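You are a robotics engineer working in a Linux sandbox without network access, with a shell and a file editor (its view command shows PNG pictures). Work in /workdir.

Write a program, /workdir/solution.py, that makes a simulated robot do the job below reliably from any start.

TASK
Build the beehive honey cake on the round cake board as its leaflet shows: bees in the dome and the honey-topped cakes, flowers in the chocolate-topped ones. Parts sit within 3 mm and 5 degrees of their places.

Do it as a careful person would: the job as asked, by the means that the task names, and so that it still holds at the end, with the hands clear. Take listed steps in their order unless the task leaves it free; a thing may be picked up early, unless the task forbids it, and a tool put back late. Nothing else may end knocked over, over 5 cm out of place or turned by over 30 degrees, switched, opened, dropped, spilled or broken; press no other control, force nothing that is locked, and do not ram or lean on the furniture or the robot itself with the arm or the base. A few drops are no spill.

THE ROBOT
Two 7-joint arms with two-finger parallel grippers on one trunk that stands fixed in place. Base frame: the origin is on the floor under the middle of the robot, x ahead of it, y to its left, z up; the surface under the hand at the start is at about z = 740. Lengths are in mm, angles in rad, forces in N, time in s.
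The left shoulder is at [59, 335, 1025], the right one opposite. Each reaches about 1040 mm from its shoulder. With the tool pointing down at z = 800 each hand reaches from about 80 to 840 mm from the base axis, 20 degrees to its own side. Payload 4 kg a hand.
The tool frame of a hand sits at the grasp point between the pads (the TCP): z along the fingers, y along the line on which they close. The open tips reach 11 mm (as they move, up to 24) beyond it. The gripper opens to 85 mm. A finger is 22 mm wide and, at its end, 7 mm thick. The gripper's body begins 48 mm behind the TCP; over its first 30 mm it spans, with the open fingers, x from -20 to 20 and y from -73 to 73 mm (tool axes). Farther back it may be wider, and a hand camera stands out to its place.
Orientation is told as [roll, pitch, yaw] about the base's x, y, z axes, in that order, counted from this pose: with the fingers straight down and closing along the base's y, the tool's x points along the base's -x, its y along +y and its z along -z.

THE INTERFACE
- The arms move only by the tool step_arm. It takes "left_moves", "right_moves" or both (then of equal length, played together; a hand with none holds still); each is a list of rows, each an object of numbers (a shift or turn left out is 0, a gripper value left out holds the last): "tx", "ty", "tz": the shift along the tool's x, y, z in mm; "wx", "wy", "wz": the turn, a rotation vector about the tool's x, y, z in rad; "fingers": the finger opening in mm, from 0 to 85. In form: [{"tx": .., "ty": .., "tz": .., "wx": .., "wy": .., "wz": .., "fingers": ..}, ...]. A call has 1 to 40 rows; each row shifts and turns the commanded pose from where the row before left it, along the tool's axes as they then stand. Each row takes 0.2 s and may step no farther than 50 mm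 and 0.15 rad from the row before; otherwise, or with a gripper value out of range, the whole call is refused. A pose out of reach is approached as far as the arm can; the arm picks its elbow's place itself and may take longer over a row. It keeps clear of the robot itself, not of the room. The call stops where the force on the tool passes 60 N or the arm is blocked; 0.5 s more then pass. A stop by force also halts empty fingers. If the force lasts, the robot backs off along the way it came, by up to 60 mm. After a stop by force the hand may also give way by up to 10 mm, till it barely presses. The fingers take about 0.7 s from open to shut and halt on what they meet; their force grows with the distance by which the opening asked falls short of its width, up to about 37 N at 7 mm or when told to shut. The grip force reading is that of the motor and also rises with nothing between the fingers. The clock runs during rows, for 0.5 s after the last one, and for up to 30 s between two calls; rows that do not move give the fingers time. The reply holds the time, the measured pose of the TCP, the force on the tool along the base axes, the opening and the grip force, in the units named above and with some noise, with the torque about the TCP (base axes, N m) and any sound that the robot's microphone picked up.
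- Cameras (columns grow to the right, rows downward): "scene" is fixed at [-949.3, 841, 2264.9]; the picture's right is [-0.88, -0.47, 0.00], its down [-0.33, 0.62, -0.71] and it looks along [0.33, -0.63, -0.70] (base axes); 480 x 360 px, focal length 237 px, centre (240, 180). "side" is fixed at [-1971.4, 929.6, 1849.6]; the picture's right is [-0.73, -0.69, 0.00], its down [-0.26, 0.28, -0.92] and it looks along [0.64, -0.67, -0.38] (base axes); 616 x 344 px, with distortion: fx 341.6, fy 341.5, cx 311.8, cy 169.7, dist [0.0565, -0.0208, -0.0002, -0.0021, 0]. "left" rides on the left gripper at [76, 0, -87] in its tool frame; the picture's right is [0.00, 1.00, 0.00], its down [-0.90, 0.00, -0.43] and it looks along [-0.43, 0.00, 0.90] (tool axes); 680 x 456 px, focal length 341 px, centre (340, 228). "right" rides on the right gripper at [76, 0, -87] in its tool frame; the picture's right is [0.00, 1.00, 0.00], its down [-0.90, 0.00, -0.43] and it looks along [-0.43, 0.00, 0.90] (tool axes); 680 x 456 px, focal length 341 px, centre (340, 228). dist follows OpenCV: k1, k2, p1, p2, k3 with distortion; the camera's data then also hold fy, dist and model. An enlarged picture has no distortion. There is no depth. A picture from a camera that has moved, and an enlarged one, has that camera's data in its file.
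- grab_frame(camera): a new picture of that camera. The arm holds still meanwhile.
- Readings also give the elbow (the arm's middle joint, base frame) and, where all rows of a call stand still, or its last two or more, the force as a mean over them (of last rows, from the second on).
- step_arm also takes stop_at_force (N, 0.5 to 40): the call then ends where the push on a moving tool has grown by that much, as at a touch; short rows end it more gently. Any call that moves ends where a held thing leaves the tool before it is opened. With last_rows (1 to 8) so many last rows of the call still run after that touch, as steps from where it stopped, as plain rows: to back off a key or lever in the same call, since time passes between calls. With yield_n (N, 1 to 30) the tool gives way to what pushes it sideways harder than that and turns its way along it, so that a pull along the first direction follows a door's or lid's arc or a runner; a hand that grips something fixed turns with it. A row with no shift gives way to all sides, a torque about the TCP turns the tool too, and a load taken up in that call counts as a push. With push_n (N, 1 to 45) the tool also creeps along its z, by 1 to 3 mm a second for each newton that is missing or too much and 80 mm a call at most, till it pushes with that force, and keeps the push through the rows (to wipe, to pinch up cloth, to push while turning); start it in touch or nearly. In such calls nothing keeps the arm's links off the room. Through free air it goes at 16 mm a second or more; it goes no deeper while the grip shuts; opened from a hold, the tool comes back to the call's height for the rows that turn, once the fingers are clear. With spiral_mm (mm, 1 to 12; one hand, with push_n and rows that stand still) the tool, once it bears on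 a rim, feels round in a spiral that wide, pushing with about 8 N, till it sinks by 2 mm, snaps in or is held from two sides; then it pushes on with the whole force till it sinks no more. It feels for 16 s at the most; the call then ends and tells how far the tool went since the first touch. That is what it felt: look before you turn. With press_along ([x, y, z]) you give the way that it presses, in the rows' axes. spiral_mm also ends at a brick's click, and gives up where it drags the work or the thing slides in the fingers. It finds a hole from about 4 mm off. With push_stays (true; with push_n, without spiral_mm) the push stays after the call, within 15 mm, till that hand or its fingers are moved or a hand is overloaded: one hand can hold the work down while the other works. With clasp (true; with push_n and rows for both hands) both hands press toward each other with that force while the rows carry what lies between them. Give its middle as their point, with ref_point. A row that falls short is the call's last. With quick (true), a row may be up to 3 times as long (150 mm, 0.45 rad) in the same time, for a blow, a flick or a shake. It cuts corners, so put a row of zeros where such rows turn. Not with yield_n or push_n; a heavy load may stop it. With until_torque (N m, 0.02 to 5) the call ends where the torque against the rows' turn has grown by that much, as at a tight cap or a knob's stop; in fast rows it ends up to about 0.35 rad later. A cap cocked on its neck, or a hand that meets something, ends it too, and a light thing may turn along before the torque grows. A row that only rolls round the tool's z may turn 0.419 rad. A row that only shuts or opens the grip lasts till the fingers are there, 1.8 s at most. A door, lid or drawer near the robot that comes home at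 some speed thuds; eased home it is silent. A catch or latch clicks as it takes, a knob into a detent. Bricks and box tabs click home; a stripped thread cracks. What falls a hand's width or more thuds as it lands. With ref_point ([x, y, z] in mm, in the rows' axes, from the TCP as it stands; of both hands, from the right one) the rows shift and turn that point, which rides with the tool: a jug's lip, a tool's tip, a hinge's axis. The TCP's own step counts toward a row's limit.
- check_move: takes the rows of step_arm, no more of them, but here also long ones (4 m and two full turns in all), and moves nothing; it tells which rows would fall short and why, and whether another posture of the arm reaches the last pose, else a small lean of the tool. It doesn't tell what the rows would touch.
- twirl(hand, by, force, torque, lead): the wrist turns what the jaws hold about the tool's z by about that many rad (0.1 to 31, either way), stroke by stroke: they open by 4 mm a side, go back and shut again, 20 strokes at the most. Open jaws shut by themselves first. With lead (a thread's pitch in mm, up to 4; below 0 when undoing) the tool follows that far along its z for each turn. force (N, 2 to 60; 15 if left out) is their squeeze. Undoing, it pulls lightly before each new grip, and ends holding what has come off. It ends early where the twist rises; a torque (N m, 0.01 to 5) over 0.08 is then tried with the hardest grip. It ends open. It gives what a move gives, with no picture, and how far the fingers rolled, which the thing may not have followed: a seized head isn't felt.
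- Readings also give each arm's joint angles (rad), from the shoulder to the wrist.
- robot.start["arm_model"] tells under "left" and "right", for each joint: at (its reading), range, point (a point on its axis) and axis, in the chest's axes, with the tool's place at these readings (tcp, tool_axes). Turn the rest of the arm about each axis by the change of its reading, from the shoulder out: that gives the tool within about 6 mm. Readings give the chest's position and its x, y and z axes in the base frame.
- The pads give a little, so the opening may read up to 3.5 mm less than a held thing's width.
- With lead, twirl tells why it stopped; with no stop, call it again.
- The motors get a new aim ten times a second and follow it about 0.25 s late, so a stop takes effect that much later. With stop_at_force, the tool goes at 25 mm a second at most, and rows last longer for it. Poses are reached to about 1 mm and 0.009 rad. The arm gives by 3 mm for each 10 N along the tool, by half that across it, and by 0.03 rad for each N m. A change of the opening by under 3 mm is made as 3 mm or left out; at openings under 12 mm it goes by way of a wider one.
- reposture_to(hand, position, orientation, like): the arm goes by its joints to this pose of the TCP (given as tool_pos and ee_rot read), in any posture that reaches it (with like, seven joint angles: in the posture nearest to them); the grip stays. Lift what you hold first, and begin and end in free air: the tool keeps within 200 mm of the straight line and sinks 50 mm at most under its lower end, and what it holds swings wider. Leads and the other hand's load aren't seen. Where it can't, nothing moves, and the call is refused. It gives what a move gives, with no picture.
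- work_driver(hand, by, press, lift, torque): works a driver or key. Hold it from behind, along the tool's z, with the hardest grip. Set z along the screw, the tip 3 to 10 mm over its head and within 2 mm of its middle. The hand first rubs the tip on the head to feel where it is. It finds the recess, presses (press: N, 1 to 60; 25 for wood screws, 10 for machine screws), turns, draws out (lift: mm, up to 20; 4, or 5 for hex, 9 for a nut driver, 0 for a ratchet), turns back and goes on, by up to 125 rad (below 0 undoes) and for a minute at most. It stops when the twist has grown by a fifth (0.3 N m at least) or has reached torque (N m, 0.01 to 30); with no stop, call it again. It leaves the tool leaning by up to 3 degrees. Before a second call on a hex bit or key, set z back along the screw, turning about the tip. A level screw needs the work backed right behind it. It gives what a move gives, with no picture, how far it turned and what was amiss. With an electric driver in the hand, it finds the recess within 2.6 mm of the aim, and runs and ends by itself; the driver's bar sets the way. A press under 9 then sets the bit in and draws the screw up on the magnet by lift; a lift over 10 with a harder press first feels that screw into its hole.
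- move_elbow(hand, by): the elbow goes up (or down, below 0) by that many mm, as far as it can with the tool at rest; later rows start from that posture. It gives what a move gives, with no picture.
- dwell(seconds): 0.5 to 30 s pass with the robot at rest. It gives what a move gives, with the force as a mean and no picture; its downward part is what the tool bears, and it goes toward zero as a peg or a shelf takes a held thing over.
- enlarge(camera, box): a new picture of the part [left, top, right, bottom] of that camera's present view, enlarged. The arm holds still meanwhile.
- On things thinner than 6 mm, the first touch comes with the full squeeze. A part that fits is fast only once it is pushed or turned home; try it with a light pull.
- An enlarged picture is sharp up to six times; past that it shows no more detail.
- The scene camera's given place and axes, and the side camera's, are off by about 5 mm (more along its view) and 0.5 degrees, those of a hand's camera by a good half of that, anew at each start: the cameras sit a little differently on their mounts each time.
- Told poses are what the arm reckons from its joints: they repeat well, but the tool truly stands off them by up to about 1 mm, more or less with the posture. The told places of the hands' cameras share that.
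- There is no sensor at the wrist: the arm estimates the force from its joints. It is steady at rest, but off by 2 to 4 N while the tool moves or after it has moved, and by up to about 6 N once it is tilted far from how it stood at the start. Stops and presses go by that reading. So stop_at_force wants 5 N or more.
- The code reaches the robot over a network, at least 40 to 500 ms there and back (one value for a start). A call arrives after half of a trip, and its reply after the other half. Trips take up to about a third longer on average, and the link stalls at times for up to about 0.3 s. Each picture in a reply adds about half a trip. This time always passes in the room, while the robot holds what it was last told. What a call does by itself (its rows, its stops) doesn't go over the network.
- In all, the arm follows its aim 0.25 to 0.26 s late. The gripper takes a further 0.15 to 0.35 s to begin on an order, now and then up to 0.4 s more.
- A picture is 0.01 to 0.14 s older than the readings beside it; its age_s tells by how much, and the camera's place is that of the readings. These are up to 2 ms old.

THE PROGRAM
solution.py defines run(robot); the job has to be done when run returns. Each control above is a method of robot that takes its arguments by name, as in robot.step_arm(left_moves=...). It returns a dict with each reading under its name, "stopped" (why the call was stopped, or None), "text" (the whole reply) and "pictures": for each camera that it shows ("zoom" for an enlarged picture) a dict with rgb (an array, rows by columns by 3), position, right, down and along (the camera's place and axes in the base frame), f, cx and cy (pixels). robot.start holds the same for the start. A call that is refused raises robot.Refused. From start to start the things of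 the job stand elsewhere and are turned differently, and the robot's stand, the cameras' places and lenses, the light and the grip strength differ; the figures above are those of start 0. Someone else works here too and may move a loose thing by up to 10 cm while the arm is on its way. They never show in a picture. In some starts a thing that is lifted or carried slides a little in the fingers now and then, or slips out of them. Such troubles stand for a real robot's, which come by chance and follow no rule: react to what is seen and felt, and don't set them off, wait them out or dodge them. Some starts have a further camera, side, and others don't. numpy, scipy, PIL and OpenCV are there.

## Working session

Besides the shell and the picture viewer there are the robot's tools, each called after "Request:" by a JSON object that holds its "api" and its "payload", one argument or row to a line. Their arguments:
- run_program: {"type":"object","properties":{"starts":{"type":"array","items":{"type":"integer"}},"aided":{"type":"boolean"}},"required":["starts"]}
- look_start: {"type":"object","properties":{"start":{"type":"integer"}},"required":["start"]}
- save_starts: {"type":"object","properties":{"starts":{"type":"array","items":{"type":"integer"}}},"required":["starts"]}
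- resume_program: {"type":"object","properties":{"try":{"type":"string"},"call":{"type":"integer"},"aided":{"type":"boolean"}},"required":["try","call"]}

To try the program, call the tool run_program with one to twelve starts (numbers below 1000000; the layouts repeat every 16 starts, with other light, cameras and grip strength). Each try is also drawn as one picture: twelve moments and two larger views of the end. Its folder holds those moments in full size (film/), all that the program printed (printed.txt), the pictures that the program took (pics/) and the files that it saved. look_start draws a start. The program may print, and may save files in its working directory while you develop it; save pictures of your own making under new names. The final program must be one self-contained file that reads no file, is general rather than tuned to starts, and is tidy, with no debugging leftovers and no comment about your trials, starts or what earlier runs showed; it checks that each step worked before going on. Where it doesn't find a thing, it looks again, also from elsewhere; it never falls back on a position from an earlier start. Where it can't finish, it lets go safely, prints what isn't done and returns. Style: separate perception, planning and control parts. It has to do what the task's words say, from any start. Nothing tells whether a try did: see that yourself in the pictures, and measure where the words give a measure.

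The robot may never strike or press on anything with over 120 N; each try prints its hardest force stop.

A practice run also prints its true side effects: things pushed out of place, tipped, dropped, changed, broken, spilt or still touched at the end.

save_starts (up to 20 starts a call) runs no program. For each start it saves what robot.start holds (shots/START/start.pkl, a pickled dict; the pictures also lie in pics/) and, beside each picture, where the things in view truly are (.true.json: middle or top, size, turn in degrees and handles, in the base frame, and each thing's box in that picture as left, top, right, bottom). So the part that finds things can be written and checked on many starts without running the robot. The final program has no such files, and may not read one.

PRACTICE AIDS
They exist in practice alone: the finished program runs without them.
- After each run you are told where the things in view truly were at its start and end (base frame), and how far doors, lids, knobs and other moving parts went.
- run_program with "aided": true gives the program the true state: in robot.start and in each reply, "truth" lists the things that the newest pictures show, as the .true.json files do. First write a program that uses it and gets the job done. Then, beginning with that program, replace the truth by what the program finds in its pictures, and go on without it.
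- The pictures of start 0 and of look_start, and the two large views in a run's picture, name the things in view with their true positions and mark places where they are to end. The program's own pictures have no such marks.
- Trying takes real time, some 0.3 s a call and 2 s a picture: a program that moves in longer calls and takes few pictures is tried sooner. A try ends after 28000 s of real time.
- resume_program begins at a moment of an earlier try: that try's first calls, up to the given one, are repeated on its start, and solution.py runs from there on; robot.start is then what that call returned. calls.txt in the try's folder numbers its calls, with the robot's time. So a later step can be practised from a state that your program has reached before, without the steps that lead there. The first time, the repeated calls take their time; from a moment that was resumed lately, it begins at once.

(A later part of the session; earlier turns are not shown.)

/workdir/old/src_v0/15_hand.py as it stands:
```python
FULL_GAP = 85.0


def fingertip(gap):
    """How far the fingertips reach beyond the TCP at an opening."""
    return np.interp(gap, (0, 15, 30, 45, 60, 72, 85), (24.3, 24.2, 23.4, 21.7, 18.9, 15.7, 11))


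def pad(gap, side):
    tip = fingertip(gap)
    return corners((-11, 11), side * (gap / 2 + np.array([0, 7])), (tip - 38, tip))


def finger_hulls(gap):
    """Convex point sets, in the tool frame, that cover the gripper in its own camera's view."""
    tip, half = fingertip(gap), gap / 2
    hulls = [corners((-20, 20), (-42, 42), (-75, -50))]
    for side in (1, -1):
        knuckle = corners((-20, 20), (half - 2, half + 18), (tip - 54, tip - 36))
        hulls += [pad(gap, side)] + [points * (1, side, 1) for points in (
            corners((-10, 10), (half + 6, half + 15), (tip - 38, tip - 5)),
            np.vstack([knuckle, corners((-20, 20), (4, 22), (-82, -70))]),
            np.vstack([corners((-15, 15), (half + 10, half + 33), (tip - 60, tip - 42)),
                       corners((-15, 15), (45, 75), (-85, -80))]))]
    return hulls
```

```bash
cd /workdir; cat src/44_hands.py
```

```text
class Hands:
    """Both arms in the world that they know. One works while the other rests at its side."""

    def __init__(self, robot):
        readings = dict(robot.start)
        self.arms = [Arm(robot, side, readings) for side in ("right", "left")]
        self.world = World()
        self.active = self.arms[0]
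        self.load = self.grasp = None        # what the active arm holds, and how
        self.way_out = None                  # the height at which it is clear of the parts again

    def travel(self, arm, goal, gap=None):
        if arm is not self.active:
            self.park()
            self.active = arm
        if self.load:
            balls = laden_balls(self.load.kind, self.grasp)
        else:
            balls = np.vstack([hand_balls(arm.gap), hand_balls(arm.gap if gap is None else gap)])
        found = route(self.world, arm.linkage, arm.joints, arm.aim, goal, balls, [self.load])
        if not found:
            raise Mishap("the arm has no free way")
        arm.follow(found[0], gap)
        if gap is not None and abs(arm.gap - min(gap, FULL_GAP)) > 3:
            arm.set_gap(gap)

    def park(self):
        arm = self.active
        if not arm.at_home:
            try:
                self.travel(arm, arm.home)
            except Mishap:
                back = unit(arm.home[:3, 3] - arm.aim[:3, 3]) * (100, 100, 0)
                arm.move(shifted(arm.aim, back + (arm.home[2, 3] - arm.aim[2, 3]) * Z))
        arm.go_home()

    def back_off(self):
        """Comes straight up from among the parts."""
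        arm = self.active
        if self.way_out is not None and self.way_out > arm.aim[2, 3] + 8:
            arm.rise(self.way_out - arm.aim[2, 3])
        self.way_out = None

    def go_and_look(self, target, eyes, points=None, margin=12.0):
        """A view of the target from one of the eyes, the earlier ones preferred."""
        options = [(cost + (arm is not self.active), tool, arm) for arm in self.arms
                   for cost, tool in viewpoints(self.world, arm, target, eyes)]
        for _, tool, arm in sorted(options, key=lambda option: option[0]):
            if route(self.world, arm.linkage, arm.joints, arm.aim, tool, hand_balls(arm.gap)):
                self.travel(arm, tool)
                return arm.look(points, margin)
        if not options or self.active.at_home:
            raise Mishap("there is no place to look from")
        self.park()
        return self.go_and_look(target, eyes, points, margin)

    def measure(self, view, thing, earlier=()):
        """Brings a thing's pose up to date from a view. Tells whether the view shows it."""
        fit = track(view, thing, self.world.things, earlier)
        if fit:
            self.world.correct(thing, fit.pose)
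        return fit is not None

    def take(self, part, step):
        """Comes down on the part, looking twice on the way, grips it and lifts it."""
        arm, grasp, planned = step.arm, step.grasp, part.pose
        tool, views = planned @ grasp.tool, []
        self.travel(arm, shifted(tool, HOVER * Z), grasp.loose)
        self.way_out = arm.aim[2, 3]
        clear = part.hull[:, 2].max() + 6 - pad_bottom(tool, grasp.width)
        for _ in range(2):
            view = arm.look(part.hull, 16)
            if not self.measure(view, part, views):
                raise Lost(part)
            views.append(view.screened(part, self.world.things))
            shift, turn = part.position - planned[:3, 3], spin_vector(part.pose @ inv(planned))
            if norm(shift) > 8 or norm(turn) > 0.3:
                raise Mishap("it lies otherwise than it seemed")
            tool = frame(planned[:3, 3] + shift * (1, 1, 0),
                         spin(turn * Z) @ planned[:3, :3]) @ grasp.tool
            arm.align(shifted(tool, clear * Z), 1.5 if len(views) == 1 else 0.8)
        arm.lower_to(tool[2, 3])
        close = arm.pinch if part.kind.tip else arm.cradle
        if part.kind.held_inside:
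            arm.spread(grasp.width)
        elif not close(grasp.width - part.kind.squeeze):
            arm.set_gap(grasp.loose)
            raise Lost(part)
        held = inv(arm.pose) @ part.pose
        held[1, 3] = (inv(tool) @ part.pose)[1, 3]
        self.load, self.grasp = part, grasp._replace(tool=inv(held))
        part.base, part.studied = None, False
        self.back_off()
        if part.kind.held_inside or not arm.pinching:
            self.check_load(arm.look(self.load_hull()))

    def load_hull(self):
        return apply(self.active.pose @ inv(self.grasp.tool), self.load.kind.shape.hull.vertices)

    def check_load(self, view):
        """Measures how the part sits in the fingers, where it may have slid."""
        part = self.load
        fit = track_held(view, part.kind, inv(self.grasp.tool))
        if not fit:
            if self.active.pinching or part.kind.held_inside:
                self.lay_down()
            else:
                self.let_go()
            raise Lost(part)
        part.pose, self.grasp = view.tool @ fit.pose, self.grasp._replace(tool=inv(fit.pose))

    def let_go(self):
        self.load.pose, self.load = self.active.pose @ inv(self.grasp.tool), None
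        self.active.set_gap(self.grasp.loose)

    def put(self, step, limits):
        """Brings the held part over its site, looks at both twice, lowers it and lets go.
        It then has to be seen there, within the limits."""
        arm, part, site, pose = self.active, self.load, step.site, step.pose
        self.travel(arm, shifted(letting_go(site, pose, self.grasp), HOVER * Z))
        self.way_out, views, anchors = arm.aim[2, 3], [], site.anchors
        planned = {anchor: anchor.pose for anchor in anchors}
        for play in (1.5, 0.5):
            view = arm.look(np.vstack([self.load_hull(), *(anchor.hull for anchor in anchors)]), 8)
            self.check_load(view)
            anchor = next((anchor for anchor in anchors if self.measure(view, anchor, views)), None)
            if anchor:
                views.append(view.screened(anchor, map(copy.copy, self.world.besides(anchor))))
                anchors, moved = [anchor], anchor.pose @ inv(planned[anchor])
                turn = spin(yaw_of(moved) * (anchor.kind is BOARD) * Z)
                pose = frame(apply(moved, step.pose[:3, 3]), turn @ step.pose[:3, :3])
            elif anchors:
                raise Lost(anchors[0])
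            for layer in site.anchors[1:]:
                if has_shifted(view, layer, self.world.things, 1.5 + play):
                    raise Lost(layer)
            clear = max(part.kind.tip - part.kind.seat, POCKET_DEPTH) + 4
            arm.align(shifted(pose @ self.grasp.tool, clear * Z), play)
        arm.lower_to(letting_go(site, pose, self.grasp)[2, 3])
        self.let_go()
        part.pose, part.base = pose, site.base
        self.back_off()
        view = arm.look(part.hull, 16)
        if (not self.measure(view, part) or not within(limits, part.kind, part.pose, pose)
                or shows_no_hole(view, part.kind, part.pose)):
            raise Lost(part)

    def lay_down(self):
        """Lays the held part on a free spot of the table, however it sits in the fingers."""
        def awkwardness(hover):
            hand = placed([shifted(hover, -HOVER * Z)], hand_balls(self.grasp.loose))
            return self.world.room(hand, [part])[0] < 5, arm.linkage.strain(hover)

        arm, part, hull = self.active, self.load, self.load_hull()
        lowest = min(hull[:, 2].min(), pad_bottom(arm.pose, arm.gap)) - PAD_LIFT
        hovers = [shifted(arm.aim, spot - (*hull.mean(0)[:2], lowest - HOVER))
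                  for spot in self.world.free_spots(part, 10)]
        down = arm.aim[2, 3] + TABLE - lowest
        for hover in sorted(hovers, key=awkwardness):
            with suppress(Mishap):
                self.travel(arm, hover)
                break
        self.way_out, part.lost = arm.aim[2, 3], True
        for _ in range(2):
            with suppress(Mishap):
                arm.lower_to(down)
                break
        self.let_go()
        self.back_off()
```

```bash
cd /workdir; cat src/32_world.py src/34_steps.py
```

```text
def placed(poses, balls):
    """Balls given in a moving frame, at these poses of it."""
    poses = np.asarray(poses)
    centres = balls[..., :3] @ poses[..., :3, :3].swapaxes(-1, -2) + poses[..., None, :3, 3]
    return np.concatenate([centres, np.broadcast_to(balls[..., 3:], centres[..., :1].shape)], -1)


def headroom(balls):
    """How high over the table each set of balls is."""
    return (balls[..., 2] - balls[..., 3]).min(-1) - TABLE


class World:
    """What stands on the table: the things of the kit, and pillars round everything else."""

    AMPLE = 30.0             # more room than this is not told apart

    def __init__(self):
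        self.things, self.furnishings = [], np.empty((0, 3))
        self.set_clutter([])

    def set_clutter(self, tops):
        cells = [(x, y, z) for x, y, top in tops for z in np.arange(top, TABLE - CELL / 2, -CELL)]
        self.tops, self.clutter = np.reshape(tops, (-1, 3)), cKDTree(np.reshape(cells, (-1, 3)))
        if not self.furnishings.size:
            self.furnishings = self.tops

    def is_furnished(self, point):
        """Whether something other than the kit has stood at a point from the first."""
        return (flat_distance(self.furnishings, point) < 20).any()

    def all_of(self, kind):
        return [thing for thing in self.things if thing.kind is kind]

    def lacks(self, kind):
        return len(self.all_of(kind)) < kind.count

    def resting_on(self, base):
        return [thing for thing in self.things if thing.base is base]

    def besides(self, thing):
        return [other for other in self.things if other is not thing]

    def under(self, thing):
        """The highest thing that lies beneath this one's middle; None for the table."""
        middle = apply(thing.pose, thing.kind.middle)
        below = [other for other in self.besides(thing)
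                 if other.top[2] < middle[2] and not self.bears(thing, other)
                 and other.kind.shape.distance(other.pose, (*middle[:2], other.top[2] - 10)) < 0]
        return max(below, key=lambda other: other.top[2], default=None)

    def bears(self, base, thing):
        return thing.base is not None and (thing.base is base or self.bears(base, thing.base))

    def is_covered(self, part):
        """Whether a part has to be there, as it bears a thing that is not lost."""
        return part.kind in PARTS and any(self.bears(part, thing) and not thing.lost
                                          for thing in self.things)

    def taking_up(self, part, site):
        """The other things that lie where the part is to go."""
        return [thing for thing in self.resting_on(site.base) if thing is not part
                and flat_distance(thing.position, site.poses[0][:3, 3])
                < thing.kind.radius + part.kind.radius + 4]

    def neighbours(self, part):
        """The parts that may be in a hand's way to this one: the loose ones, then the cakes
        round the hive; the nearest first."""
        apart = {other: flat_distance(other.position, part.position) - other.kind.radius
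                 for other in self.besides(part)
                 if other.kind in ((HONEY, CHOCOLATE) if other.base else PARTS)}
        near = [other for other in apart
                if apart[other] < part.kind.radius + (30 if other.base else 70)]
        return sorted(near, key=lambda other: (other.base is not None, apart[other]))

    def forget(self, thing):
        for load in self.resting_on(thing):
            self.forget(load)
        self.things.remove(thing)

    def correct(self, thing, pose):
        """Takes a new measurement of a thing; what it carries goes along."""
        for load in self.resting_on(thing):
            self.correct(load, pose @ inv(thing.pose) @ load.pose)
        thing.pose = pose

    def room(self, balls, without=()):
        """The least room that each set of balls has; the table doesn't count."""
        if balls.size > 80_000:
            return np.concatenate([self.room(half, without) for half in np.array_split(balls, 2)])
        points, radii = balls[..., :3].reshape(-1, 3), balls[..., 3].ravel()
        apart = self.clutter.query(points, distance_upper_bound=radii.max(initial=0) + 40)[0]
        apart -= CELL / 3
        for thing in self.things:
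            if thing not in without:
                low, high, pad = thing.hull.min(0), thing.hull.max(0), radii[:, None] + self.AMPLE
                near = ((points > low - pad) & (points < high + pad)).all(1)
                apart[near] = np.minimum(apart[near],
                                         thing.kind.shape.distance(thing.pose, points[near]))
        return np.minimum(apart - radii, self.AMPLE).reshape(balls.shape[:-1]).min(-1)

    def room_around(self, part):
        return self.room(np.r_[part.position, 20][None], [part, part.base])

    def free_spots(self, part, count):
        """Roomy points of the table, well apart, as near as may be to where both arms reach."""
        points = corners(range(380, 701, 20), range(-400, 461, 20), (TABLE,))
        balls = np.c_[points + 10 * Z, np.full(len(points), part.kind.radius + 25)]
        room, spots = self.room(balls[:, None], [part]), []
        for index in np.argsort(flat_distance(points, (520, 0)) - 15 * room):
            if room[index] > 0 and all(norm(points[index] - spot) > 140 for spot in spots):
                spots.append(points[index])
        return spots[:count]


def ways(start, goal, stride=35.0):
    """Paths from one tool pose to another that go up, across and down; low ones come first."""
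    middle = (start[:3, 3] + goal[:3, 3]) / 2
    detours = itertools.product((0, 35, 70, 110, 160, 220, 290), (0, 120, 240))
    for rise, back in sorted(detours, key=lambda detour: detour[0] + detour[1] / 2):
        cruise = min(start[2, 3], goal[2, 3]) + rise
        first, last = (shifted(pose, max(0, cruise - pose[2, 3]) * Z) for pose in (start, goal))
        via = np.r_[middle[0] - back, middle[1], (first[2, 3] + last[2, 3]) / 2]
        up = glide(start, first, stride) + [first] if cruise > start[2, 3] else []
        down = [last] + glide(last, goal, stride) if cruise > goal[2, 3] else []
        for across in sorted((glide(first, last, stride, turns, via) for turns in (0, 1, -1)),
                             key=len)[:2]:
            yield up + across + down


def route(world, linkage, joints, start, goal, balls, without=(), margin=0.05):
    """A free path that the arm can follow, and the joint angles at its end; or None."""
    ends = placed([start, goal], balls)
    at_ends = np.minimum(world.room(ends, without), headroom(ends)) - 2
    if at_ends[1] < -2:
        return None
    for path in ways(start, goal):
        swept = placed(path, balls)
        away = flat_distance(swept[:, None, 0], ends[:, 0])
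        needed = np.minimum(20, (at_ends + 0.2 * away).min(1))
        if (np.minimum(world.room(swept, without), headroom(swept)) >= needed).all():
            end = linkage.follow(joints, path, margin)
            if end is not None:
                return path, end
    return None


def viewpoints(world, arm, target, eyes):
    """Tool poses that show the target from one of the eyes, as (cost, pose); the best first."""
    forward = unit((target - arm.linkage.shoulder) * (1, 1, 0))
    turns = [spin(lean * np.cross(forward, Z)) @ spin(yaw * Z) @ POINTING_DOWN
             for lean in (-0.2, 0, 0.3, 0.6, 0.85) for yaw in around(16)]
    tools = np.array([frame(eye - turn @ arm.camera.mount[:3, 3], turn)
                      for eye in eyes for turn in turns])
    right, down, along = (inv(tools @ arm.camera.mount) @ np.r_[target, 1]).T[:3]
    aside = np.maximum(abs(right) / 0.7, abs(down + 0.25 * along) / 0.25) / np.maximum(along, 1)
    balls = placed(tools, np.vstack([hand_balls(arm.gap), pad_balls(0)]))
    free = (aside < 1) & (np.minimum(world.room(balls), headroom(balls)) > 22)
    costs = np.where(free, arm.linkage.strain(tools) + aside, np.inf)
    costs += np.repeat(np.arange(len(eyes)), len(turns)) * 0.3
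    return [(costs[i], tools[i]) for i in np.argsort(costs)[:6] if costs[i] < np.inf]


LEANS = np.array([0, 15, 26, 35, 42, 48, 55, 62]) * DEGREE
FINGER_PLAY = 4.0            # room between an open finger and the part
PAD_LIFT = 1.4               # least height of the pads over what the part rests on
HOVER = 50.0                 # height from which the hand comes straight down
STEP_COST = 3.0              # what one more transfer counts for against awkwardness

# Holds inside a ring: the tool's lean, where its tip is (off the ring's axis, over its foot), and
# where a finger's back meets the wall (off the closing line, behind the finger's face).
RING_HOLDS = [(0, (0, 9.5), (11, 7)), (20, (3.5, 5.8), (8, 13)), (26, (6.5, 7.8), (8, 13)),
              (35, (9, 8.8), (6, 13))]

Pinch = namedtuple("Pinch", "centre axis width spread cost")
Grasp = namedtuple("Grasp", "tool width loose cost")    # the openings in touch and clear of it
Step = namedtuple("Step", "arm grasp site pose cost")


@dataclass(eq=False)
class Site:
    """Poses in which a part can rest at one spot, measured from the first of the anchors that
    is in view. A topper may be let go that high over its seat, to slide down its hole."""
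    poses: list
    base: Thing = None
    anchors: tuple = ()
    drop: float = 0.0
    cost: float = 0.0

    @property
    def floor(self):
        return TABLE if self.base is None else self.base.top[2]

    @property
    def lie(self):
        """Which way is up here, in the part's frame."""
        return tuple(self.poses[0][2, :3].round(1).tolist())


def hole_site(kind, cake, yaws, cost=0.0):
    poses = [level(cake.top + kind.seat * Z, yaw) for yaw in yaws]
    drop = 2 if cake.kind is DOME else kind.tip - kind.seat - 6
    return Site(poses, cake, (cake,), drop, cost)


def goal_site(place, board):
    yaws = yaw_of(board.pose) + place.kind.yaws
    if place.kind.tip:
        return hole_site(place.kind, place.below.part, yaws)
    anchors = (board, place.below.part) if place.below else (board,)
    return Site([level(apply(board.pose, place.point), yaw) for yaw in yaws], anchors[-1], anchors)


def holder_sites(world, part):
    """The holes of the placed cakes in which a topper can stand to be taken anew."""
    own = HONEY if part.kind is BEE else CHOCOLATE
    return [hole_site(part.kind, cake, around(24), 2.0 * (cake.kind is not own))
            for cake in world.all_of(HONEY) + world.all_of(CHOCOLATE)
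            if part.kind.tip and cake.base and set(world.resting_on(cake)) <= {part}]


def table_lies(part, aslant):
    """How a part may be laid down: as it rests by itself, or as it lies; a topper also aslant, if
    it may tip over. What is on its head is righted some way and left to settle; the dome so far
    that the hand needs room beneath it."""
    def lie(turn, lift=0.0):
        return frame((lift - (kind.shape.cloud @ turn[2]).min()) * Z, turn)

    kind, tilt, now = part.kind, tilt_of(part.pose), part.pose[:3, :3]
    if tilt < 0.6:
        rest = next(rest for rest in kind.rests if not kind.tip or rest[2, 2] < 0.8)
        return [rest, lie(spin(spin_vector(rest) / 2))] if kind.tip and aslant else [rest]
    if tilt < 1.9:
        return [lie(now)] if kind.tip else [lie(now), kind.rests[0]]
    if kind.tip:
        axis = unit(swing(now[:, 2], Z))
        return [lie(spin(angle * axis) @ now) for angle in np.minimum(tilt - 1.2, (1.45, 1.1))]
    left, lift = (TAU / 2 - 2 * LEANS[-1], 26) if kind is DOME else (TAU / 4, 0)
    return [lie(now), kind.rests[0],
            *(lie(spin(left * Y) @ spin(yaw * Z), lift) for yaw in around(6))]


def table_sites(world, part, aslant=False):
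    """Free spots where a part can be laid down, turned, to be taken anew."""
    return [Site([level(spot, yaw) @ lie for yaw in around(16)], drop=part.kind.tip / 4)
            for spot in world.free_spots(part, 3) for lie in table_lies(part, aslant)]


def closing_along(axis, lean):
    """The rotation of a tool that closes along a level axis and leans about it."""
    return spin(lean * axis) @ np.c_[np.cross(Z, axis), axis, -Z]


def pinch_on(cloud, axis, origin):
    """Where fingers that close along a level axis meet a cloud of points round an origin."""
    along = cloud @ axis
    near, far = (cloud[abs(along - end) < 0.3].mean(0) for end in (along.min(), along.max()))
    centre, spread = (near + far) / 2, norm(np.cross(far - near, axis)) / 2
    return Pinch(centre, axis, np.ptp(along), spread,
                 0.4 * spread + 0.25 * flat_distance(centre, origin))


def pinches(kind, pose, count):
    """The level lines along which the fingers can close on a topper's head, or on a cake:
    across its flats or, if it has fallen over, its corners too."""
    sideways = pose[:3, 0] if abs(pose[2, 2]) > 0.8 else np.cross(Z, pose[:3, 2])
    first = np.arctan2(sideways[1], sideways[0])
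    if kind.tip:
        head = apply(pose, np.vstack([piece.vertices for piece in kind.shape.pieces[:-1]]))
        return [pinch_on(head, axis, pose[:3, 3]) for axis in heading(first + around(count) / 2)]
    centre, yaws = apply(pose, kind.waist * Z), kind.yaws[:len(kind.yaws) // 2]
    if pose[2, 2] > 0.8:
        return [Pinch(centre, axis, 2 * kind.radius, 0, 0) for axis in heading(first + yaws)]
    spans = [(yaw, 2 * kind.radius) for yaw in yaws]
    if kind.shows_yaw:
        spans += [(yaw + TAU / 12, width / np.cos(TAU / 12)) for yaw, width in spans]
    return [Pinch(centre, unit(pose[:3, :3] @ heading(yaw) * (1, 1, 0)), width, 0, 0)
            for yaw, width in spans if abs(pose[2, :3] @ heading(yaw)) < 0.3]


def inner_grasps(kind):
    """Ways to hold a ring with the backs of the fingers against the wall of its hole."""
    axes = [axis for axis in heading(around(24)) if kind is not DOORWAY or abs(axis[1]) < 0.72]
    for axis, (lean, (ahead, up), (aside, behind)) in itertools.product(axes, RING_HOLDS):
        width = 2 * (np.sqrt(kind.bore ** 2 - aside ** 2) - behind)
        for signed in {lean, -lean}:
            turn = closing_along(axis, signed * DEGREE)
            tip = ahead * unit(turn[:, 2] * (1, 1, 0)) + up * Z
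            yield Grasp(frame(tip - fingertip(width) * turn[:, 2], turn), width,
                        max(width - 2 * FINGER_PLAY - 1, 0), lean / 20)


def spares_stick(kind, grasp):
    """Whether a topper's stick stays clear of the pads."""
    x, y, z = apply(inv(grasp.tool), np.outer(np.linspace(-7, -kind.tip, 12), Z)).T
    beside, between = abs(x) > 14, abs(y) < grasp.width / 2 - 2.5
    return (beside | between | (z > fingertip(grasp.width) + 2)).all()


def outer_grasps(kind, pose, floor, count=10):
    """Ways to hold a part between the fingers, for each pinch and each lean of the tool."""
    back = inv(pose)
    for pinch in pinches(kind, pose, count):
        bite = min(kind.bite, pinch.centre[2] - floor - PAD_LIFT - 0.1)
        gaps = pinch.width, pinch.width + 2 * FINGER_PLAY
        for axis, lean in itertools.product((pinch.axis, -pinch.axis), np.r_[LEANS, -LEANS[1:]]):
            if lean and pinch.spread > 4.2:
                continue
            turn, sine, cosine = closing_along(axis, lean), abs(np.sin(lean)), np.cos(lean)
            depth = max(bite / (sine + cosine), (bite - 11 * sine) / cosine)
            if lean:
                offsets = [(np.sign(-turn[2, 0]) * (11 - (bite - depth * cosine) / sine), 0)]
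            else:
                offsets = [(share * (9.5 - pinch.spread), abs(share))
                           for share in ((0, -0.5, 0.5, -1, 1) if kind.tip else (0,))]
            for offset, cost in offsets:
                point = pinch.centre - turn @ (offset, 0, fingertip(pinch.width) - depth)
                grasp = Grasp(back @ frame(point, turn), *gaps, pinch.cost + cost + abs(lean))
                if not kind.tip or spares_stick(kind, grasp):
                    yield grasp


def makeshift_grasps(topper):
    """Holds on a topper that lies far off or against something. The pads close on whatever comes
    between them, be that only one end of it, or the point of its stick."""
    rim, origin = topper.footprint, topper.position
    rim = rim[rim[:, 2] > topper.floor + PAD_LIFT]
    foot = np.r_[origin[:2], max(topper.floor + PAD_LIFT, origin[2] - 8)]
    for axis, lean in itertools.product(heading(around(40)), (0, 0.7, -0.7)):
        turn, across = closing_along(axis, lean), np.cross(Z, axis)
        for offset in np.arange(-15, 16, 1.5):
            tip = foot + offset * across + 11 * abs(np.sin(lean)) * Z
            x, _, z = ((rim - tip) @ turn).T
            beside = np.maximum(abs(x) - 11, z if lean else -np.inf)
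            if beside.min() > -3:
                continue
            pinch = pinch_on(rim[beside < 1], axis, origin)
            sure = pinch_on(rim[beside < -1.5] * (1, 1, 0), axis, origin)
            slope, skew = (pinch.width - sure.width) / 2.5, 2 * sure.spread / max(sure.width, 1)
            high = pinch.centre[2] > topper.floor + 4.5
            if high and sure.width > 10 and slope < 0.6 and skew < 0.3:
                point = tip + turn @ (0, (pinch.centre - tip) @ axis, -fingertip(pinch.width))
                cost = 2.5 + 2 * pinch.cost + 6 * (slope + skew) + 3 * abs(lean)
                yield Grasp(inv(topper.pose) @ frame(point, turn), pinch.width,
                            pinch.width + 2 * FINGER_PLAY, cost)


def grasps_of(kind, pose, floor):
    """Ways to hold a part that rests so, with the tool's pose in the part's frame."""
    return inner_grasps(kind) if kind.held_inside else outer_grasps(kind, pose, floor)


def efforts(world, arms, part, site, grasps):
    """The costs of taking the part from a site and of putting it there, by arm, pose and grasp."""
    if not grasps:
        return np.empty((2, len(arms), len(site.poses), 0))
    widths = np.array([grasp.width for grasp in grasps])
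    tools = np.array(site.poses)[:, None] @ np.array([grasp.tool for grasp in grasps])
    drops = np.maximum(site.floor + PAD_LIFT - pad_bottom(tools, widths), 0)
    tools[..., 2, 3] += drops
    hovering = tools.copy()
    hovering[..., 2, 3] += HOVER
    costs = np.array([arm.linkage.strain(tools) + arm.linkage.strain(hovering) for arm in arms]) / 2
    flattest = -0.2 if part.kind is DOME and site.lie[2] < 1 else -0.4
    costs[:, (drops > site.drop + 0.6) | (tools[..., 2, 2] > flattest)] = np.inf
    tried = np.nonzero(np.isfinite(costs).any(0))
    gaps, which = np.unique([round(grasp.loose) for grasp in grasps], return_inverse=True)
    pads, bodies = (placed(tools[tried], np.array([balls(gap) for gap in gaps])[which[tried[1]]])
                    for balls in (pad_balls, body_balls))
    room = np.min([world.room(pads, [part, site.base]), world.room(bodies, [part]) - 2,
                   headroom(bodies) - 2], axis=0)
    sight = unit(tools[tried][:, :3, :3] @ (-76, 0, 107))
    cramped = np.interp(room, (0.3, 2, 5, 10, 20), (5, 3, 1.2, 0.3, 0), np.inf)
    costs[:, tried[0], tried[1]] += cramped + np.interp(-sight[:, 2], (0, 0.2, 0.7), (3, 0.8, 0))
    hides_site = bool(site.anchors) & (widths > 55) & (tools[..., 2, 2] > -0.62)
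    return np.where(drops > 0.6, np.inf, costs), costs + 0.12 * drops + 5 * hides_site + site.cost


def first_holds(world, arms, part):
    """The grasps by which a part can be taken from where it is, and their costs by arm.
    A topper that lies where it is hard to get at is offered the best of many more."""
    kind, here = part.kind, Site([part.pose], part.base)
    grasps, most = list(grasps_of(kind, part.pose, part.floor)), None
    costs = efforts(world, arms, part, here, grasps)[0][:, 0]
    if kind.tip and tilt_of(part.pose) > 1 and (costs.min(0) < 2).sum() < 8:
        grasps, most = [*outer_grasps(kind, part.pose, part.floor, 60), *makeshift_grasps(part)], 99
        costs = efforts(world, arms, part, here, grasps)[0][:, 0]
    totals = costs.min(0) + [grasp.cost for grasp in grasps]
    chosen = [index for index in np.argsort(totals)[:most] if totals[index] < np.inf]
    return [grasps[index] for index in chosen], costs[:, chosen]


def ranked_steps(world, arms, part, goals, stops, holds):
    """The next transfer of a part that is to reach one of the goal sites, perhaps by way of the
    stops, in the order of the whole chain's cost. It begins with one of the holds."""
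    kind, sites, grasps, opening = part.kind, [*goals, *stops], list(holds[0]), holds[1]
    if not grasps:
        return []
    meant_for = [None] * len(grasps)
    for lie, site in {site.lie: site for site in stops}.items():
        grasps += [grasp for grasp in grasps_of(kind, site.poses[0], site.floor) if grasp.cost < 2]
        meant_for += [lie] * (len(grasps) - len(meant_for))
    takes, puts = (np.concatenate(costs, axis=1) for costs in
                   zip(*(efforts(world, arms, part, site, grasps) for site in sites)))
    puts += [grasp.cost for grasp in grasps]
    targets = [(site, pose) for site in sites for pose in site.poses]
    lies = [site.lie for site, _ in targets]
    takes[:, [[lie != meant for meant in meant_for] for lie in lies]] = np.inf
    remaining = np.array([0 if site in goals else np.inf for site, _ in targets])
    for _ in range(3):
        onward = (puts + remaining[:, None]).min(1, keepdims=True)
        remaining = np.minimum(remaining, STEP_COST + (takes + onward).min((0, 2)))
    totals = opening[:, None] + (puts + remaining[:, None])[..., :opening.shape[1]]
    best = zip(*np.unravel_index(np.argsort(totals, axis=None)[:400], totals.shape))
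    return [Step(arms[a], grasps[g], *targets[t], totals[a, t, g])
            for a, t, g in best if totals[a, t, g] < np.inf]


def laden_balls(kind, grasp):
    """Balls that cover the hand and the part in it."""
    load = apply(inv(grasp.tool), kind.shape.hull.vertices)
    return np.vstack([hand_balls(grasp.width), np.c_[load, np.ones(len(load))]])


def letting_go(site, pose, grasp):
    """The tool's pose when it lets a part go over that pose, with the pads clear of the floor."""
    tool = pose @ grasp.tool
    return shifted(tool, max(0.5, site.floor + PAD_LIFT - pad_bottom(tool, grasp.width)) * Z)


def workable(world, part, step, held):
    """Whether the arm's joints can go through the whole transfer."""
    arm, grasp, joints, start = step.arm, step.grasp, step.arm.joints, step.arm.aim
    legs = [(part.pose @ grasp.tool, hand_balls(grasp.loose)),
            (letting_go(step.site, step.pose, grasp), laden_balls(part.kind, grasp))]
    for tool, balls in legs[held:]:
        hover, margin = shifted(tool, HOVER * Z), 0.05 if held else 0.12
        found = route(world, arm.linkage, joints, start, hover, balls, [part], margin)
        if not found or arm.linkage.follow(found[1], glide(hover, tool, 20), 0.05) is None:
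            return False
        joints, start = found[1], hover
    return True


def plan_step(world, arms, part, goals, grip=None, made=(), failed=()):
    """The best workable transfer toward the goals, or None. The grip is (arm, grasp) if the part
    is held. Stops are only weighed if going straight is awkward. Further stops after those made,
    and grasps like those that failed, come last."""
    def cost(step):
        turns = [norm(spin_vector(inv(other.grasp.tool) @ step.grasp.tool)) for other in failed]
        return (step.cost + 1.5 * np.less(turns, 0.3).sum() + len(made) * (step.site not in goals)
                + 0.4 * step.arm.at_home)

    if grip:
        holds = [grip[1]], np.array([[0 if arm is grip[0] else np.inf] for arm in arms])
    else:
        holds = first_holds(world, arms, part)
    holders, best = holder_sites(world, part), None
    for stops, enough in (([], 1), (holders, 2), (holders + table_sites(world, part), 0)):
        steps = sorted(ranked_steps(world, arms, part, goals, stops, holds), key=cost)
        steps = [step for step in steps[:12] + steps[12::12] if not best or cost(step) < cost(best)]
        best = next((step for step in steps if workable(world, part, step, grip is not None)), best)
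        if best and cost(best) < enough * (STEP_COST + 1):
            break
    return best


def misplacement(place, board):
    """How far (mm) and by what angle a place's part is off it; a topper, off its cake's hole."""
    return deviation(place.kind, place.part.pose, goal_site(place, board).poses[0])
```

```bash
cd /workdir; cat src/10_kit.py src/15_hand.py
```

```text
# ======================================================================================
# The kit: shapes of the parts, the board, the rack and the hand
# ======================================================================================

TABLE = 740.0
BOARD_HEIGHT, POCKET_CIRCLE, POCKET_DEPTH = 26, 91, 6
RACK_HEIGHT, RACK_HOLES = 24, np.outer(np.arange(-3, 4), 45 * X)

# Tones of a picture in which outlines are sought; ANY stands for a step of any colour.
BRIGHT, ORANGE, PURPLE, WARM, ANY = range(5)

Outline = namedtuple("Outline", "points tangents falling tones")


class Piece:
    """A convex, one-coloured piece of a shape. Its tone is above (sign 1) or below
    (sign -1) that of what surrounds it. A flat piece faces up. Pieces that blend show no
    outline against one another."""

    def __init__(self, vertices, tone=None, sign=1, samples=40, blends=False):
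        self.vertices, self.tone, self.sign, self.samples = vertices, tone, sign, samples
        self.centre, self.blends = vertices.mean(0), blends
        self.flat = np.ptp(vertices[:, 2]) < 1e-6
        if not self.flat:
            self.faces = np.unique(ConvexHull(vertices).equations.round(4), axis=0)

    def outline(self, eye):
        along = unit(self.centre - eye)
        across = unit(np.cross(along, np.eye(3)[np.argmin(abs(along))]))
        rays = self.vertices - eye
        image = rays @ np.c_[across, np.cross(along, across)] / (rays @ along)[:, None]
        hull = cv2.convexHull(np.float32(1000 * image), returnPoints=False).ravel()
        loop = np.r_[hull, hull[0]]
        run = np.r_[0, np.cumsum(norm(np.diff(image[loop], axis=0), axis=1))]
        at = np.interp((np.arange(self.samples) + 0.5) / self.samples * run[-1],
                       run, np.arange(len(loop)))
        first, second = (self.vertices[loop[at.astype(int) + i]] for i in (0, 1))
        points = first + (at % 1)[:, None] * (second - first)
        return Outline(points, unit(second - first), self.sign * unit(points - self.centre),
                       np.full(self.samples, self.tone))

    def hides(self, points, eye):
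        """Which of the points have this piece between them and the eye."""
        start = points @ self.faces[:, :3].T + self.faces[:, 3] + 0.15
        slope = self.faces[:, :3] @ eye + self.faces[:, 3] + 0.15 - start
        crossing = -start / np.where(slope == 0, 1e-9, slope)
        enter = np.where(slope < 0, crossing, 0).max(1)
        leave = np.where(slope >= 0, crossing, 1).min(1)
        return np.maximum(enter, 0) < np.minimum(leave, 1)


class Shape:
    WAYS = unit(np.vstack([Z, -Z, *(heading(around(24)) + rise * Z
                                    for rise in (-1.7, -0.6, 0, 0.6, 1.7))]))

    def __init__(self, *pieces):
        self.pieces = pieces
        self.cloud = cloud = np.vstack([piece.vertices for piece in pieces])
        self.reach = norm(cloud, axis=1).max()
        self.extents = (self.WAYS @ cloud.T).max(1)
        self.hull = Piece(cloud[np.unique(np.argmax(self.WAYS @ cloud.T, axis=1))])
        self.squash = np.eye(4)

    def pinched(self, tool, share):
        """The shape as a hand at that pose in its frame narrows it, to that share of its width."""
        shape = copy.copy(self)
        shape.squash = tool @ np.diag([1, share, 1, 1]) @ inv(tool)
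        return shape

    def distance(self, pose, points):
        """How far points lie outside the shape's hull."""
        return (apply(inv(pose), points) @ self.WAYS.T - self.extents).max(-1)

    def outline(self, pose, eye):
        """The outlines seen from the eye, in the base frame."""
        pose = pose @ self.squash
        eye = apply(inv(pose), eye)
        drawn = [piece for piece in self.pieces if piece.tone is not None]
        points, tangents, falling, tones = map(
            np.concatenate, zip(*(piece.outline(eye) for piece in drawn)))
        counts = [piece.samples for piece in drawn]
        owners = np.repeat([-1 if piece.flat else self.pieces.index(piece) for piece in drawn],
                           counts)
        seen = np.repeat([not piece.flat or unit(eye - piece.centre)[2] > 0.3
                          for piece in drawn], counts)
        beyond = points + np.repeat([[piece.blends] for piece in drawn], counts, 0) * (points - eye)
        for index, piece in enumerate(self.pieces):
            others = seen & (owners >= 0) & (owners != index)
            if not piece.flat and others.any():
                seen[others] = ~piece.hides((beyond if piece.blends else points)[others], eye)
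        turn = pose[:3, :3].T
        return Outline(apply(pose, points[seen]), tangents[seen] @ turn, falling[seen] @ turn,
                       tones[seen])


def lathe(*profile, sides=72):
    """Vertices of a solid of revolution from its (radius, z) profile."""
    return np.vstack([radius * heading(around(sides)) + z * Z for radius, z in profile])


def hexagon(*profile):
    """Vertices of a six-sided solid with flats facing x, from its (apothem, z) profile."""
    return np.vstack([apothem / np.cos(TAU / 12) * heading(around(6) + TAU / 12) + z * Z
                      for apothem, z in profile])


def ellipsoid(radius, half_length, start=-1.0, end=1.0):
    """Vertices of the slice of an ellipsoid round z between two shares of its half length."""
    low, high = np.arcsin([start, end])
    latitudes = np.linspace(low, high, 2 + int((high - low) / 0.35))
    return lathe(*zip(radius * np.cos(latitudes), half_length * np.sin(latitudes)), sides=18)


def rests(height, yaws=(0.0,), lie=np.eye(3)):
    """Poses in which a thing rests on a surface, with its origin at that height."""
    return [frame(height * Z, spin(yaw * Z) @ lie) for yaw in yaws]


@dataclass(eq=False)
class Kind:
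    """A sort of thing. Cakes have their origin under their middle, toppers in their head,
    the board and the rack in the middle of their top."""
    name: str
    shape: Shape
    radius: float
    height: float            # of the top over the origin
    cue: Piece               # its rough outline from above, as it rests on a surface
    rests: list
    count: int = 1
    folds: int = 0           # its symmetry about z; 0 if it is round
    bore: float = 0.0        # radius of a ring's hole
    tip: float = 0.0         # depth of a topper's point under the origin
    seat: float = 0.0        # height of a topper's origin over the mouth of its hole
    waist: float = 0.0       # height at which a cake is gripped
    bite: float = 5.5        # how far the pads reach below the point that they grip
    squeeze: float = 2.4     # how far under its width the fingers close at first

    @property
    def middle(self):
        return (0 if self.tip else self.height / 2) * Z

    @property
    def held_inside(self):
        """Whether it is a ring too wide for the fingers to span."""
        return self.radius > 40

    @property
    def tumbles(self):
        """Whether it is a cake small enough to fall on its side or its head."""
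        return not self.tip and self.radius < 25

    @property
    def shows_yaw(self):
        """Whether its outline tells how it is turned."""
        return bool(self.folds and not self.bore)

    @property
    def yaws(self):
        """The turns about z that leave it looking the same."""
        return around(self.folds or 24)


def deviation(kind, pose, wanted):
    """How far (mm) and by what angle a part's pose is off another, given its symmetry."""
    local = inv(wanted) @ pose
    twist = wrap(yaw_of(local), TAU / kind.folds) if kind.folds else 0.0
    return norm(apply(local, kind.middle) - kind.middle), np.hypot(tilt_of(local), twist)


def within(limits, kind, pose, wanted):
    return np.less(deviation(kind, pose, wanted), limits).all()


def upended(kind, pose):
    """The pose of a cake with its top and its bottom exchanged."""
    return pose @ frame(kind.height * Z, spin(TAU / 2 * Y))


def layer(name, radius, bore=0.0, folds=0):
    pieces = [Piece(lathe((radius - 1.05, 14.35), (radius - 2.4, 16)), BRIGHT, samples=60),
              Piece(lathe((radius - 1, 0), (radius, 2), (radius, 12.5), sides=24))]
    if bore:
        pieces.append(Piece(lathe((bore - 0.12, 15.8)), BRIGHT, -1, 60))
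    return Kind(name, Shape(*pieces), radius, 16, Piece(lathe((radius - 1, 15)), BRIGHT, 1, 120),
                rests(0), folds=folds, bore=bore, waist=8, squeeze=2.4 if bore else 3.2)


def dome():
    arc = np.linspace(0, 1.32, 9)
    skin = lathe((19.3, 0), (20, 2), *zip(20 * np.cos(arc), 8 + 14.15 * np.sin(arc)), sides=48)
    shape = Shape(Piece(skin, ANY, samples=60), Piece(lathe((4.15, 21.7)), BRIGHT, -1, 16),
                  Piece(lathe((2.73, 20.1)), BRIGHT, -1, 16))
    return Kind("dome", shape, 20, 22, Piece(lathe((20.5, 10)), ORANGE, 1, 60), rests(0),
                waist=5.5, bite=3.5, squeeze=2.6)


def comb(name, tone):
    shape = Shape(Piece(hexagon((21.66, 29), (21.66, 30.65), (20.35, 32)), tone, samples=72),
                  Piece(hexagon((21.6, 0), (21.6, 28)), ANY, samples=48, blends=True),
                  Piece(hexagon((3.95, 31.8)), BRIGHT, -1, 18))
    return Kind(name, shape, 22, 32, Piece(lathe((23, 30)), tone, 1, 60),
                rests(0, around(36)[:6]), count=3, folds=6, waist=19, bite=10)


def stick(top, tip):
    return Piece(lathe((2, top), (2, 1.5 - tip), (0.8, -tip), sides=16), ANY, samples=44)


def bee():
    lengthwise = spin(TAU / 4 * Y).T
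    borders = np.array([-11.45, -9.3, -7.6, -2.93, -0.4, 2.26, 4.7, 8.83, 11.45]) / 11.45
    pieces = [Piece(ellipsoid(6.92, 11.45, start, end) @ lengthwise,
                    *((BRIGHT, -1) if i % 2 else (ORANGE, 1)), samples=14)
              for i, (start, end) in enumerate(zip(borders, borders[1:]))]
    wing = apply(frame((-1.75, 3.65, 8.1), spin(-0.254 * Z) @ spin(0.27 * Y) @ spin(0.574 * X)),
                 ellipsoid(1, 1) * (6.12, 3.33, 0.7))
    pieces += [Piece(wing * (1, side, 1), ANY, samples=36) for side in (1, -1)]
    lying = [pose for side in (1, -1) for pose in rests(7, around(16), spin(side * TAU / 4 * X))]
    return Kind("sugar bee", Shape(*pieces, stick(-6, 23.8)), 11.5, 10.5,
                Piece(lathe((8.5, 8)), ORANGE), lying + rests(24, around(12)),
                count=4, folds=1, tip=24, seat=6, squeeze=0.1)


def flower():
    petal = apply(frame(6.82 * X, spin(-0.2 * Y)), ellipsoid(1, 1) * (5.12, 4.54, 2.44))
    pieces = [Piece(petal @ spin(yaw * Z), ANY, samples=26, blends=True) for yaw in around(5)]
    pieces += [Piece(ellipsoid(3.52, 2.35) + 1.93 * Z, ORANGE, samples=20),
               Piece(lathe((7.7, -1.5), (7.7, -8.66), (5, -10.5), sides=24), ANY, samples=36)]
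    lying = [pose for roll in (0, TAU / 10)
             for pose in rests(10, around(16), spin(72 * DEGREE * Y) @ spin(roll * Z))]
    return Kind("sugar flower", Shape(*pieces, stick(-10, 27.7)), 11.2, 4,
                Piece(lathe((10, 27.5)), PURPLE), rests(27.7, around(20)[:4]) + lying,
                count=3, folds=5, tip=27.7, seat=10, bite=6.5, squeeze=0.35)


def board():
    rim = lathe((125.1, -BOARD_HEIGHT), (126.1, -24), (126.1, -1), (125.1, 0), sides=120)
    shape = Shape(Piece(rim, WARM, samples=90), Piece(lathe((60.2, -0.6)), BRIGHT, -1, 72),
                  *(Piece(hexagon((23.3, -1.2)) + POCKET_CIRCLE * way, BRIGHT, -1, 36)
                    for way in heading(around(6))))
    return Kind("board", shape, 126, 0, Piece(lathe((128, 20)), WARM, 1, 160),
                rests(BOARD_HEIGHT, np.arange(-120, -60, 3) * DEGREE), folds=6)


def rack():
    sides = (-155, 155), (-19, 19)
    shape = Shape(Piece(corners(*sides, (0,)), ORANGE, samples=90),
                  Piece(corners(*sides, (-RACK_HEIGHT, 0))),
                  *(Piece(lathe((2.4, 0), sides=16) + hole, BRIGHT, -1, 12) for hole in RACK_HOLES))
    return Kind("rack", shape, 155, 0, Piece(corners(*sides, (RACK_HEIGHT,)), ORANGE, 1, 160),
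                rests(RACK_HEIGHT, np.arange(-4, 5) * DEGREE), folds=2)


DOORWAY = layer("doorway layer", 58, 30, folds=1)
LAYERS = [DOORWAY, layer("widest plain layer", 55, 27), layer("wide layer", 50, 23),
          layer("medium layer", 44, 19), layer("narrow layer", 37, 14), layer("solid layer", 29)]
HONEY, CHOCOLATE = comb("honey-topped cake", ORANGE), comb("chocolate-topped cake", PURPLE)
DOME, BEE, FLOWER, BOARD, RACK = dome(), bee(), flower(), board(), rack()
PARTS = [*LAYERS, HONEY, CHOCOLATE, DOME, BEE, FLOWER]
KINDS = [BOARD, RACK, *PARTS]


@dataclass(eq=False)
class Thing:
    kind: Kind
    pose: np.ndarray
    base: "Thing" = None     # what it was put on or into; None on the table
    studied: bool = False    # whether its doorway was seen since it last moved
    lost: bool = False       # whether it has to be searched for

    @property
    def position(self):
        return self.pose[:3, 3]

    @property
    def hull(self):
        return apply(self.pose, self.kind.shape.hull.vertices)

    @property
    def footprint(self):
        """Points close together all round each of its pieces, as seen from above."""
        clouds = [apply(self.pose, piece.vertices) for piece in self.kind.shape.pieces]
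        loops = [cloud[cv2.convexHull(np.float32(cloud[:, :2]), returnPoints=False).ravel()]
                 for cloud in clouds]
        return np.vstack([np.vstack(np.linspace(loop, np.roll(loop, 1, 0), 24)) for loop in loops])

    @property
    def top(self):
        return apply(self.pose, self.kind.height * Z)

    @property
    def floor(self):
        """The height of what it rests on."""
        return TABLE if self.base is None else self.base.top[2]

    @property
    def in_hole(self):
        """Whether it is a topper that sits in the hole of a cake."""
        return bool(self.kind.tip and self.base and tilt_of(self.pose) < 0.2
                    and norm(self.position - self.base.top - self.kind.seat * Z) < 4)

    def hides(self, points, eye):
        back = inv(self.pose)
        return self.kind.shape.hull.hides(apply(back, points), apply(back, eye))

    def disown(self, points):
        """Those of the measured points that are too far off to lie on it."""
        return points[self.kind.shape.distance(self.pose, points) > 14]


@dataclass(eq=False)
class Place:
    """Where the leaflet wants a part, in the board's frame, and the part chosen for it."""
    kind: Kind
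    point: np.ndarray
    below: "Place" = None
    part: Thing = None


def leaflet():
    """All places in the leaflet's order: the hive from the bottom up, the honey-topped cakes,
    the chocolate-topped ones, the bees and the flowers. All parts are turned like the board."""
    def atop(place, kind):
        return Place(kind, place.point + (place.kind.height + kind.seat) * Z, place)

    hive = [Place(DOORWAY, -POCKET_DEPTH * Z)]
    for kind in (*LAYERS[1:], DOME):
        hive.append(atop(hive[-1], kind))
    honeys, chocolates = ([Place(kind, POCKET_CIRCLE * heading(angle * DEGREE) - POCKET_DEPTH * Z)
                           for angle in angles]
                          for kind, angles in ((HONEY, (120, 0, 240)), (CHOCOLATE, (60, 180, 300))))
    return [*hive, *honeys, *chocolates, *(atop(cake, BEE) for cake in (hive[-1], *honeys)),
            *(atop(cake, FLOWER) for cake in chocolates)]


FULL_GAP = 85.0
POINTING_DOWN = np.diag([-1.0, 1.0, -1.0])


def fingertip(gap):
    """How far the fingertips reach beyond the TCP at an opening."""
    return np.interp(gap, (0, 15, 30, 45, 60, 72, 85), (24.3, 24.2, 23.4, 21.7, 18.9, 15.7, 11))


def pad_shape(gap):
    """Both pads in the tool frame, as they look, with their rounded ends."""
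    end = fingertip(gap) + 0.7
    profile = [(6 + 5 * np.cos(angle), end - 5 + 5 * np.sin(angle))
               for angle in np.linspace(0, TAU / 4, 6)] + [(11, end - 37)]
    pad = np.vstack([corners((-x, x), gap / 2 + np.array([0.15, 6.75]), (z,)) for x, z in profile])
    return Shape(*(Piece(pad * (1, side, 1), ANY, samples=80) for side in (1, -1)))


def finger_hulls(gap):
    """Convex point sets, in the tool frame, that cover the gripper in its own camera's view."""
    tip, half = fingertip(gap), gap / 2
    finger = [corners((-11, 11), (half, half + 7), (tip - 38, tip + 1)),
              corners((-10, 10), (half + 6, half + 15), (tip - 38, tip - 5)),
              np.vstack([corners((-20, 20), (half - 2, half + 18), (tip - 54, tip - 36)),
                         corners((-20, 20), (4, 22), (-82, -70))]),
              np.vstack([corners((-15, 15), (half + 10, half + 33), (tip - 60, tip - 42)),
                         corners((-15, 15), (45, 75), (-85, -80))])]
    palm = corners((-20, 20), (-42, 42), (-75, -50))
    return [palm] + [points * (1, side, 1) for points in finger for side in (1, -1)]


def both_sides(balls):
    return np.vstack([balls, np.array(balls) * (1, -1, 1, 1)])


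def pad_balls(gap):
    """Balls (x, y, z, radius) in the tool frame that cover the ends of the fingers."""
    tip, half = fingertip(gap), gap / 2
    return both_sides([(x, half + 3.5, tip - 3.5, 3.5) for x in (-7.5, -2.5, 2.5, 7.5)]
                      + [(x, half + 6.5, tip - up, 7) for x in (-4, 4) for up in (12, 22, 32)])


def body_balls(gap):
    """Balls that cover the rest of the hand, its camera and the wrist."""
    tip, half = fingertip(gap), gap / 2
    links = [(x, half + out, tip - up, 14) for x in (-6, 6) for out, up in ((8, 50), (19, 56))]
    palm = [(0, 34 + half / 2, -56, 19), (0, 55, -80, 20), (0, 20, -70, 24), (57, 24, -152, 30)]
    return np.vstack([both_sides(links + palm),
                      [(83, 0, -98, 24), (52, 0, -108, 24), (-38, 0, -99, 23), (0, 0, -100, 36),
                       (0, 0, -135, 42), (0, 0, -180, 48), (0, 0, -240, 52), (0, 0, -310, 60)]])


def hand_balls(gap):
    return np.vstack([pad_balls(gap), body_balls(gap)])


def pad_bottom(tools, gaps):
    """The height of the pads' lowest corner at these tool poses."""
    x, y, z, height = np.moveaxis(tools[..., 2, :], -1, 0)
    return height + fingertip(gaps) * z - 11 * abs(x) - (gaps / 2 + 11) * abs(y)
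```

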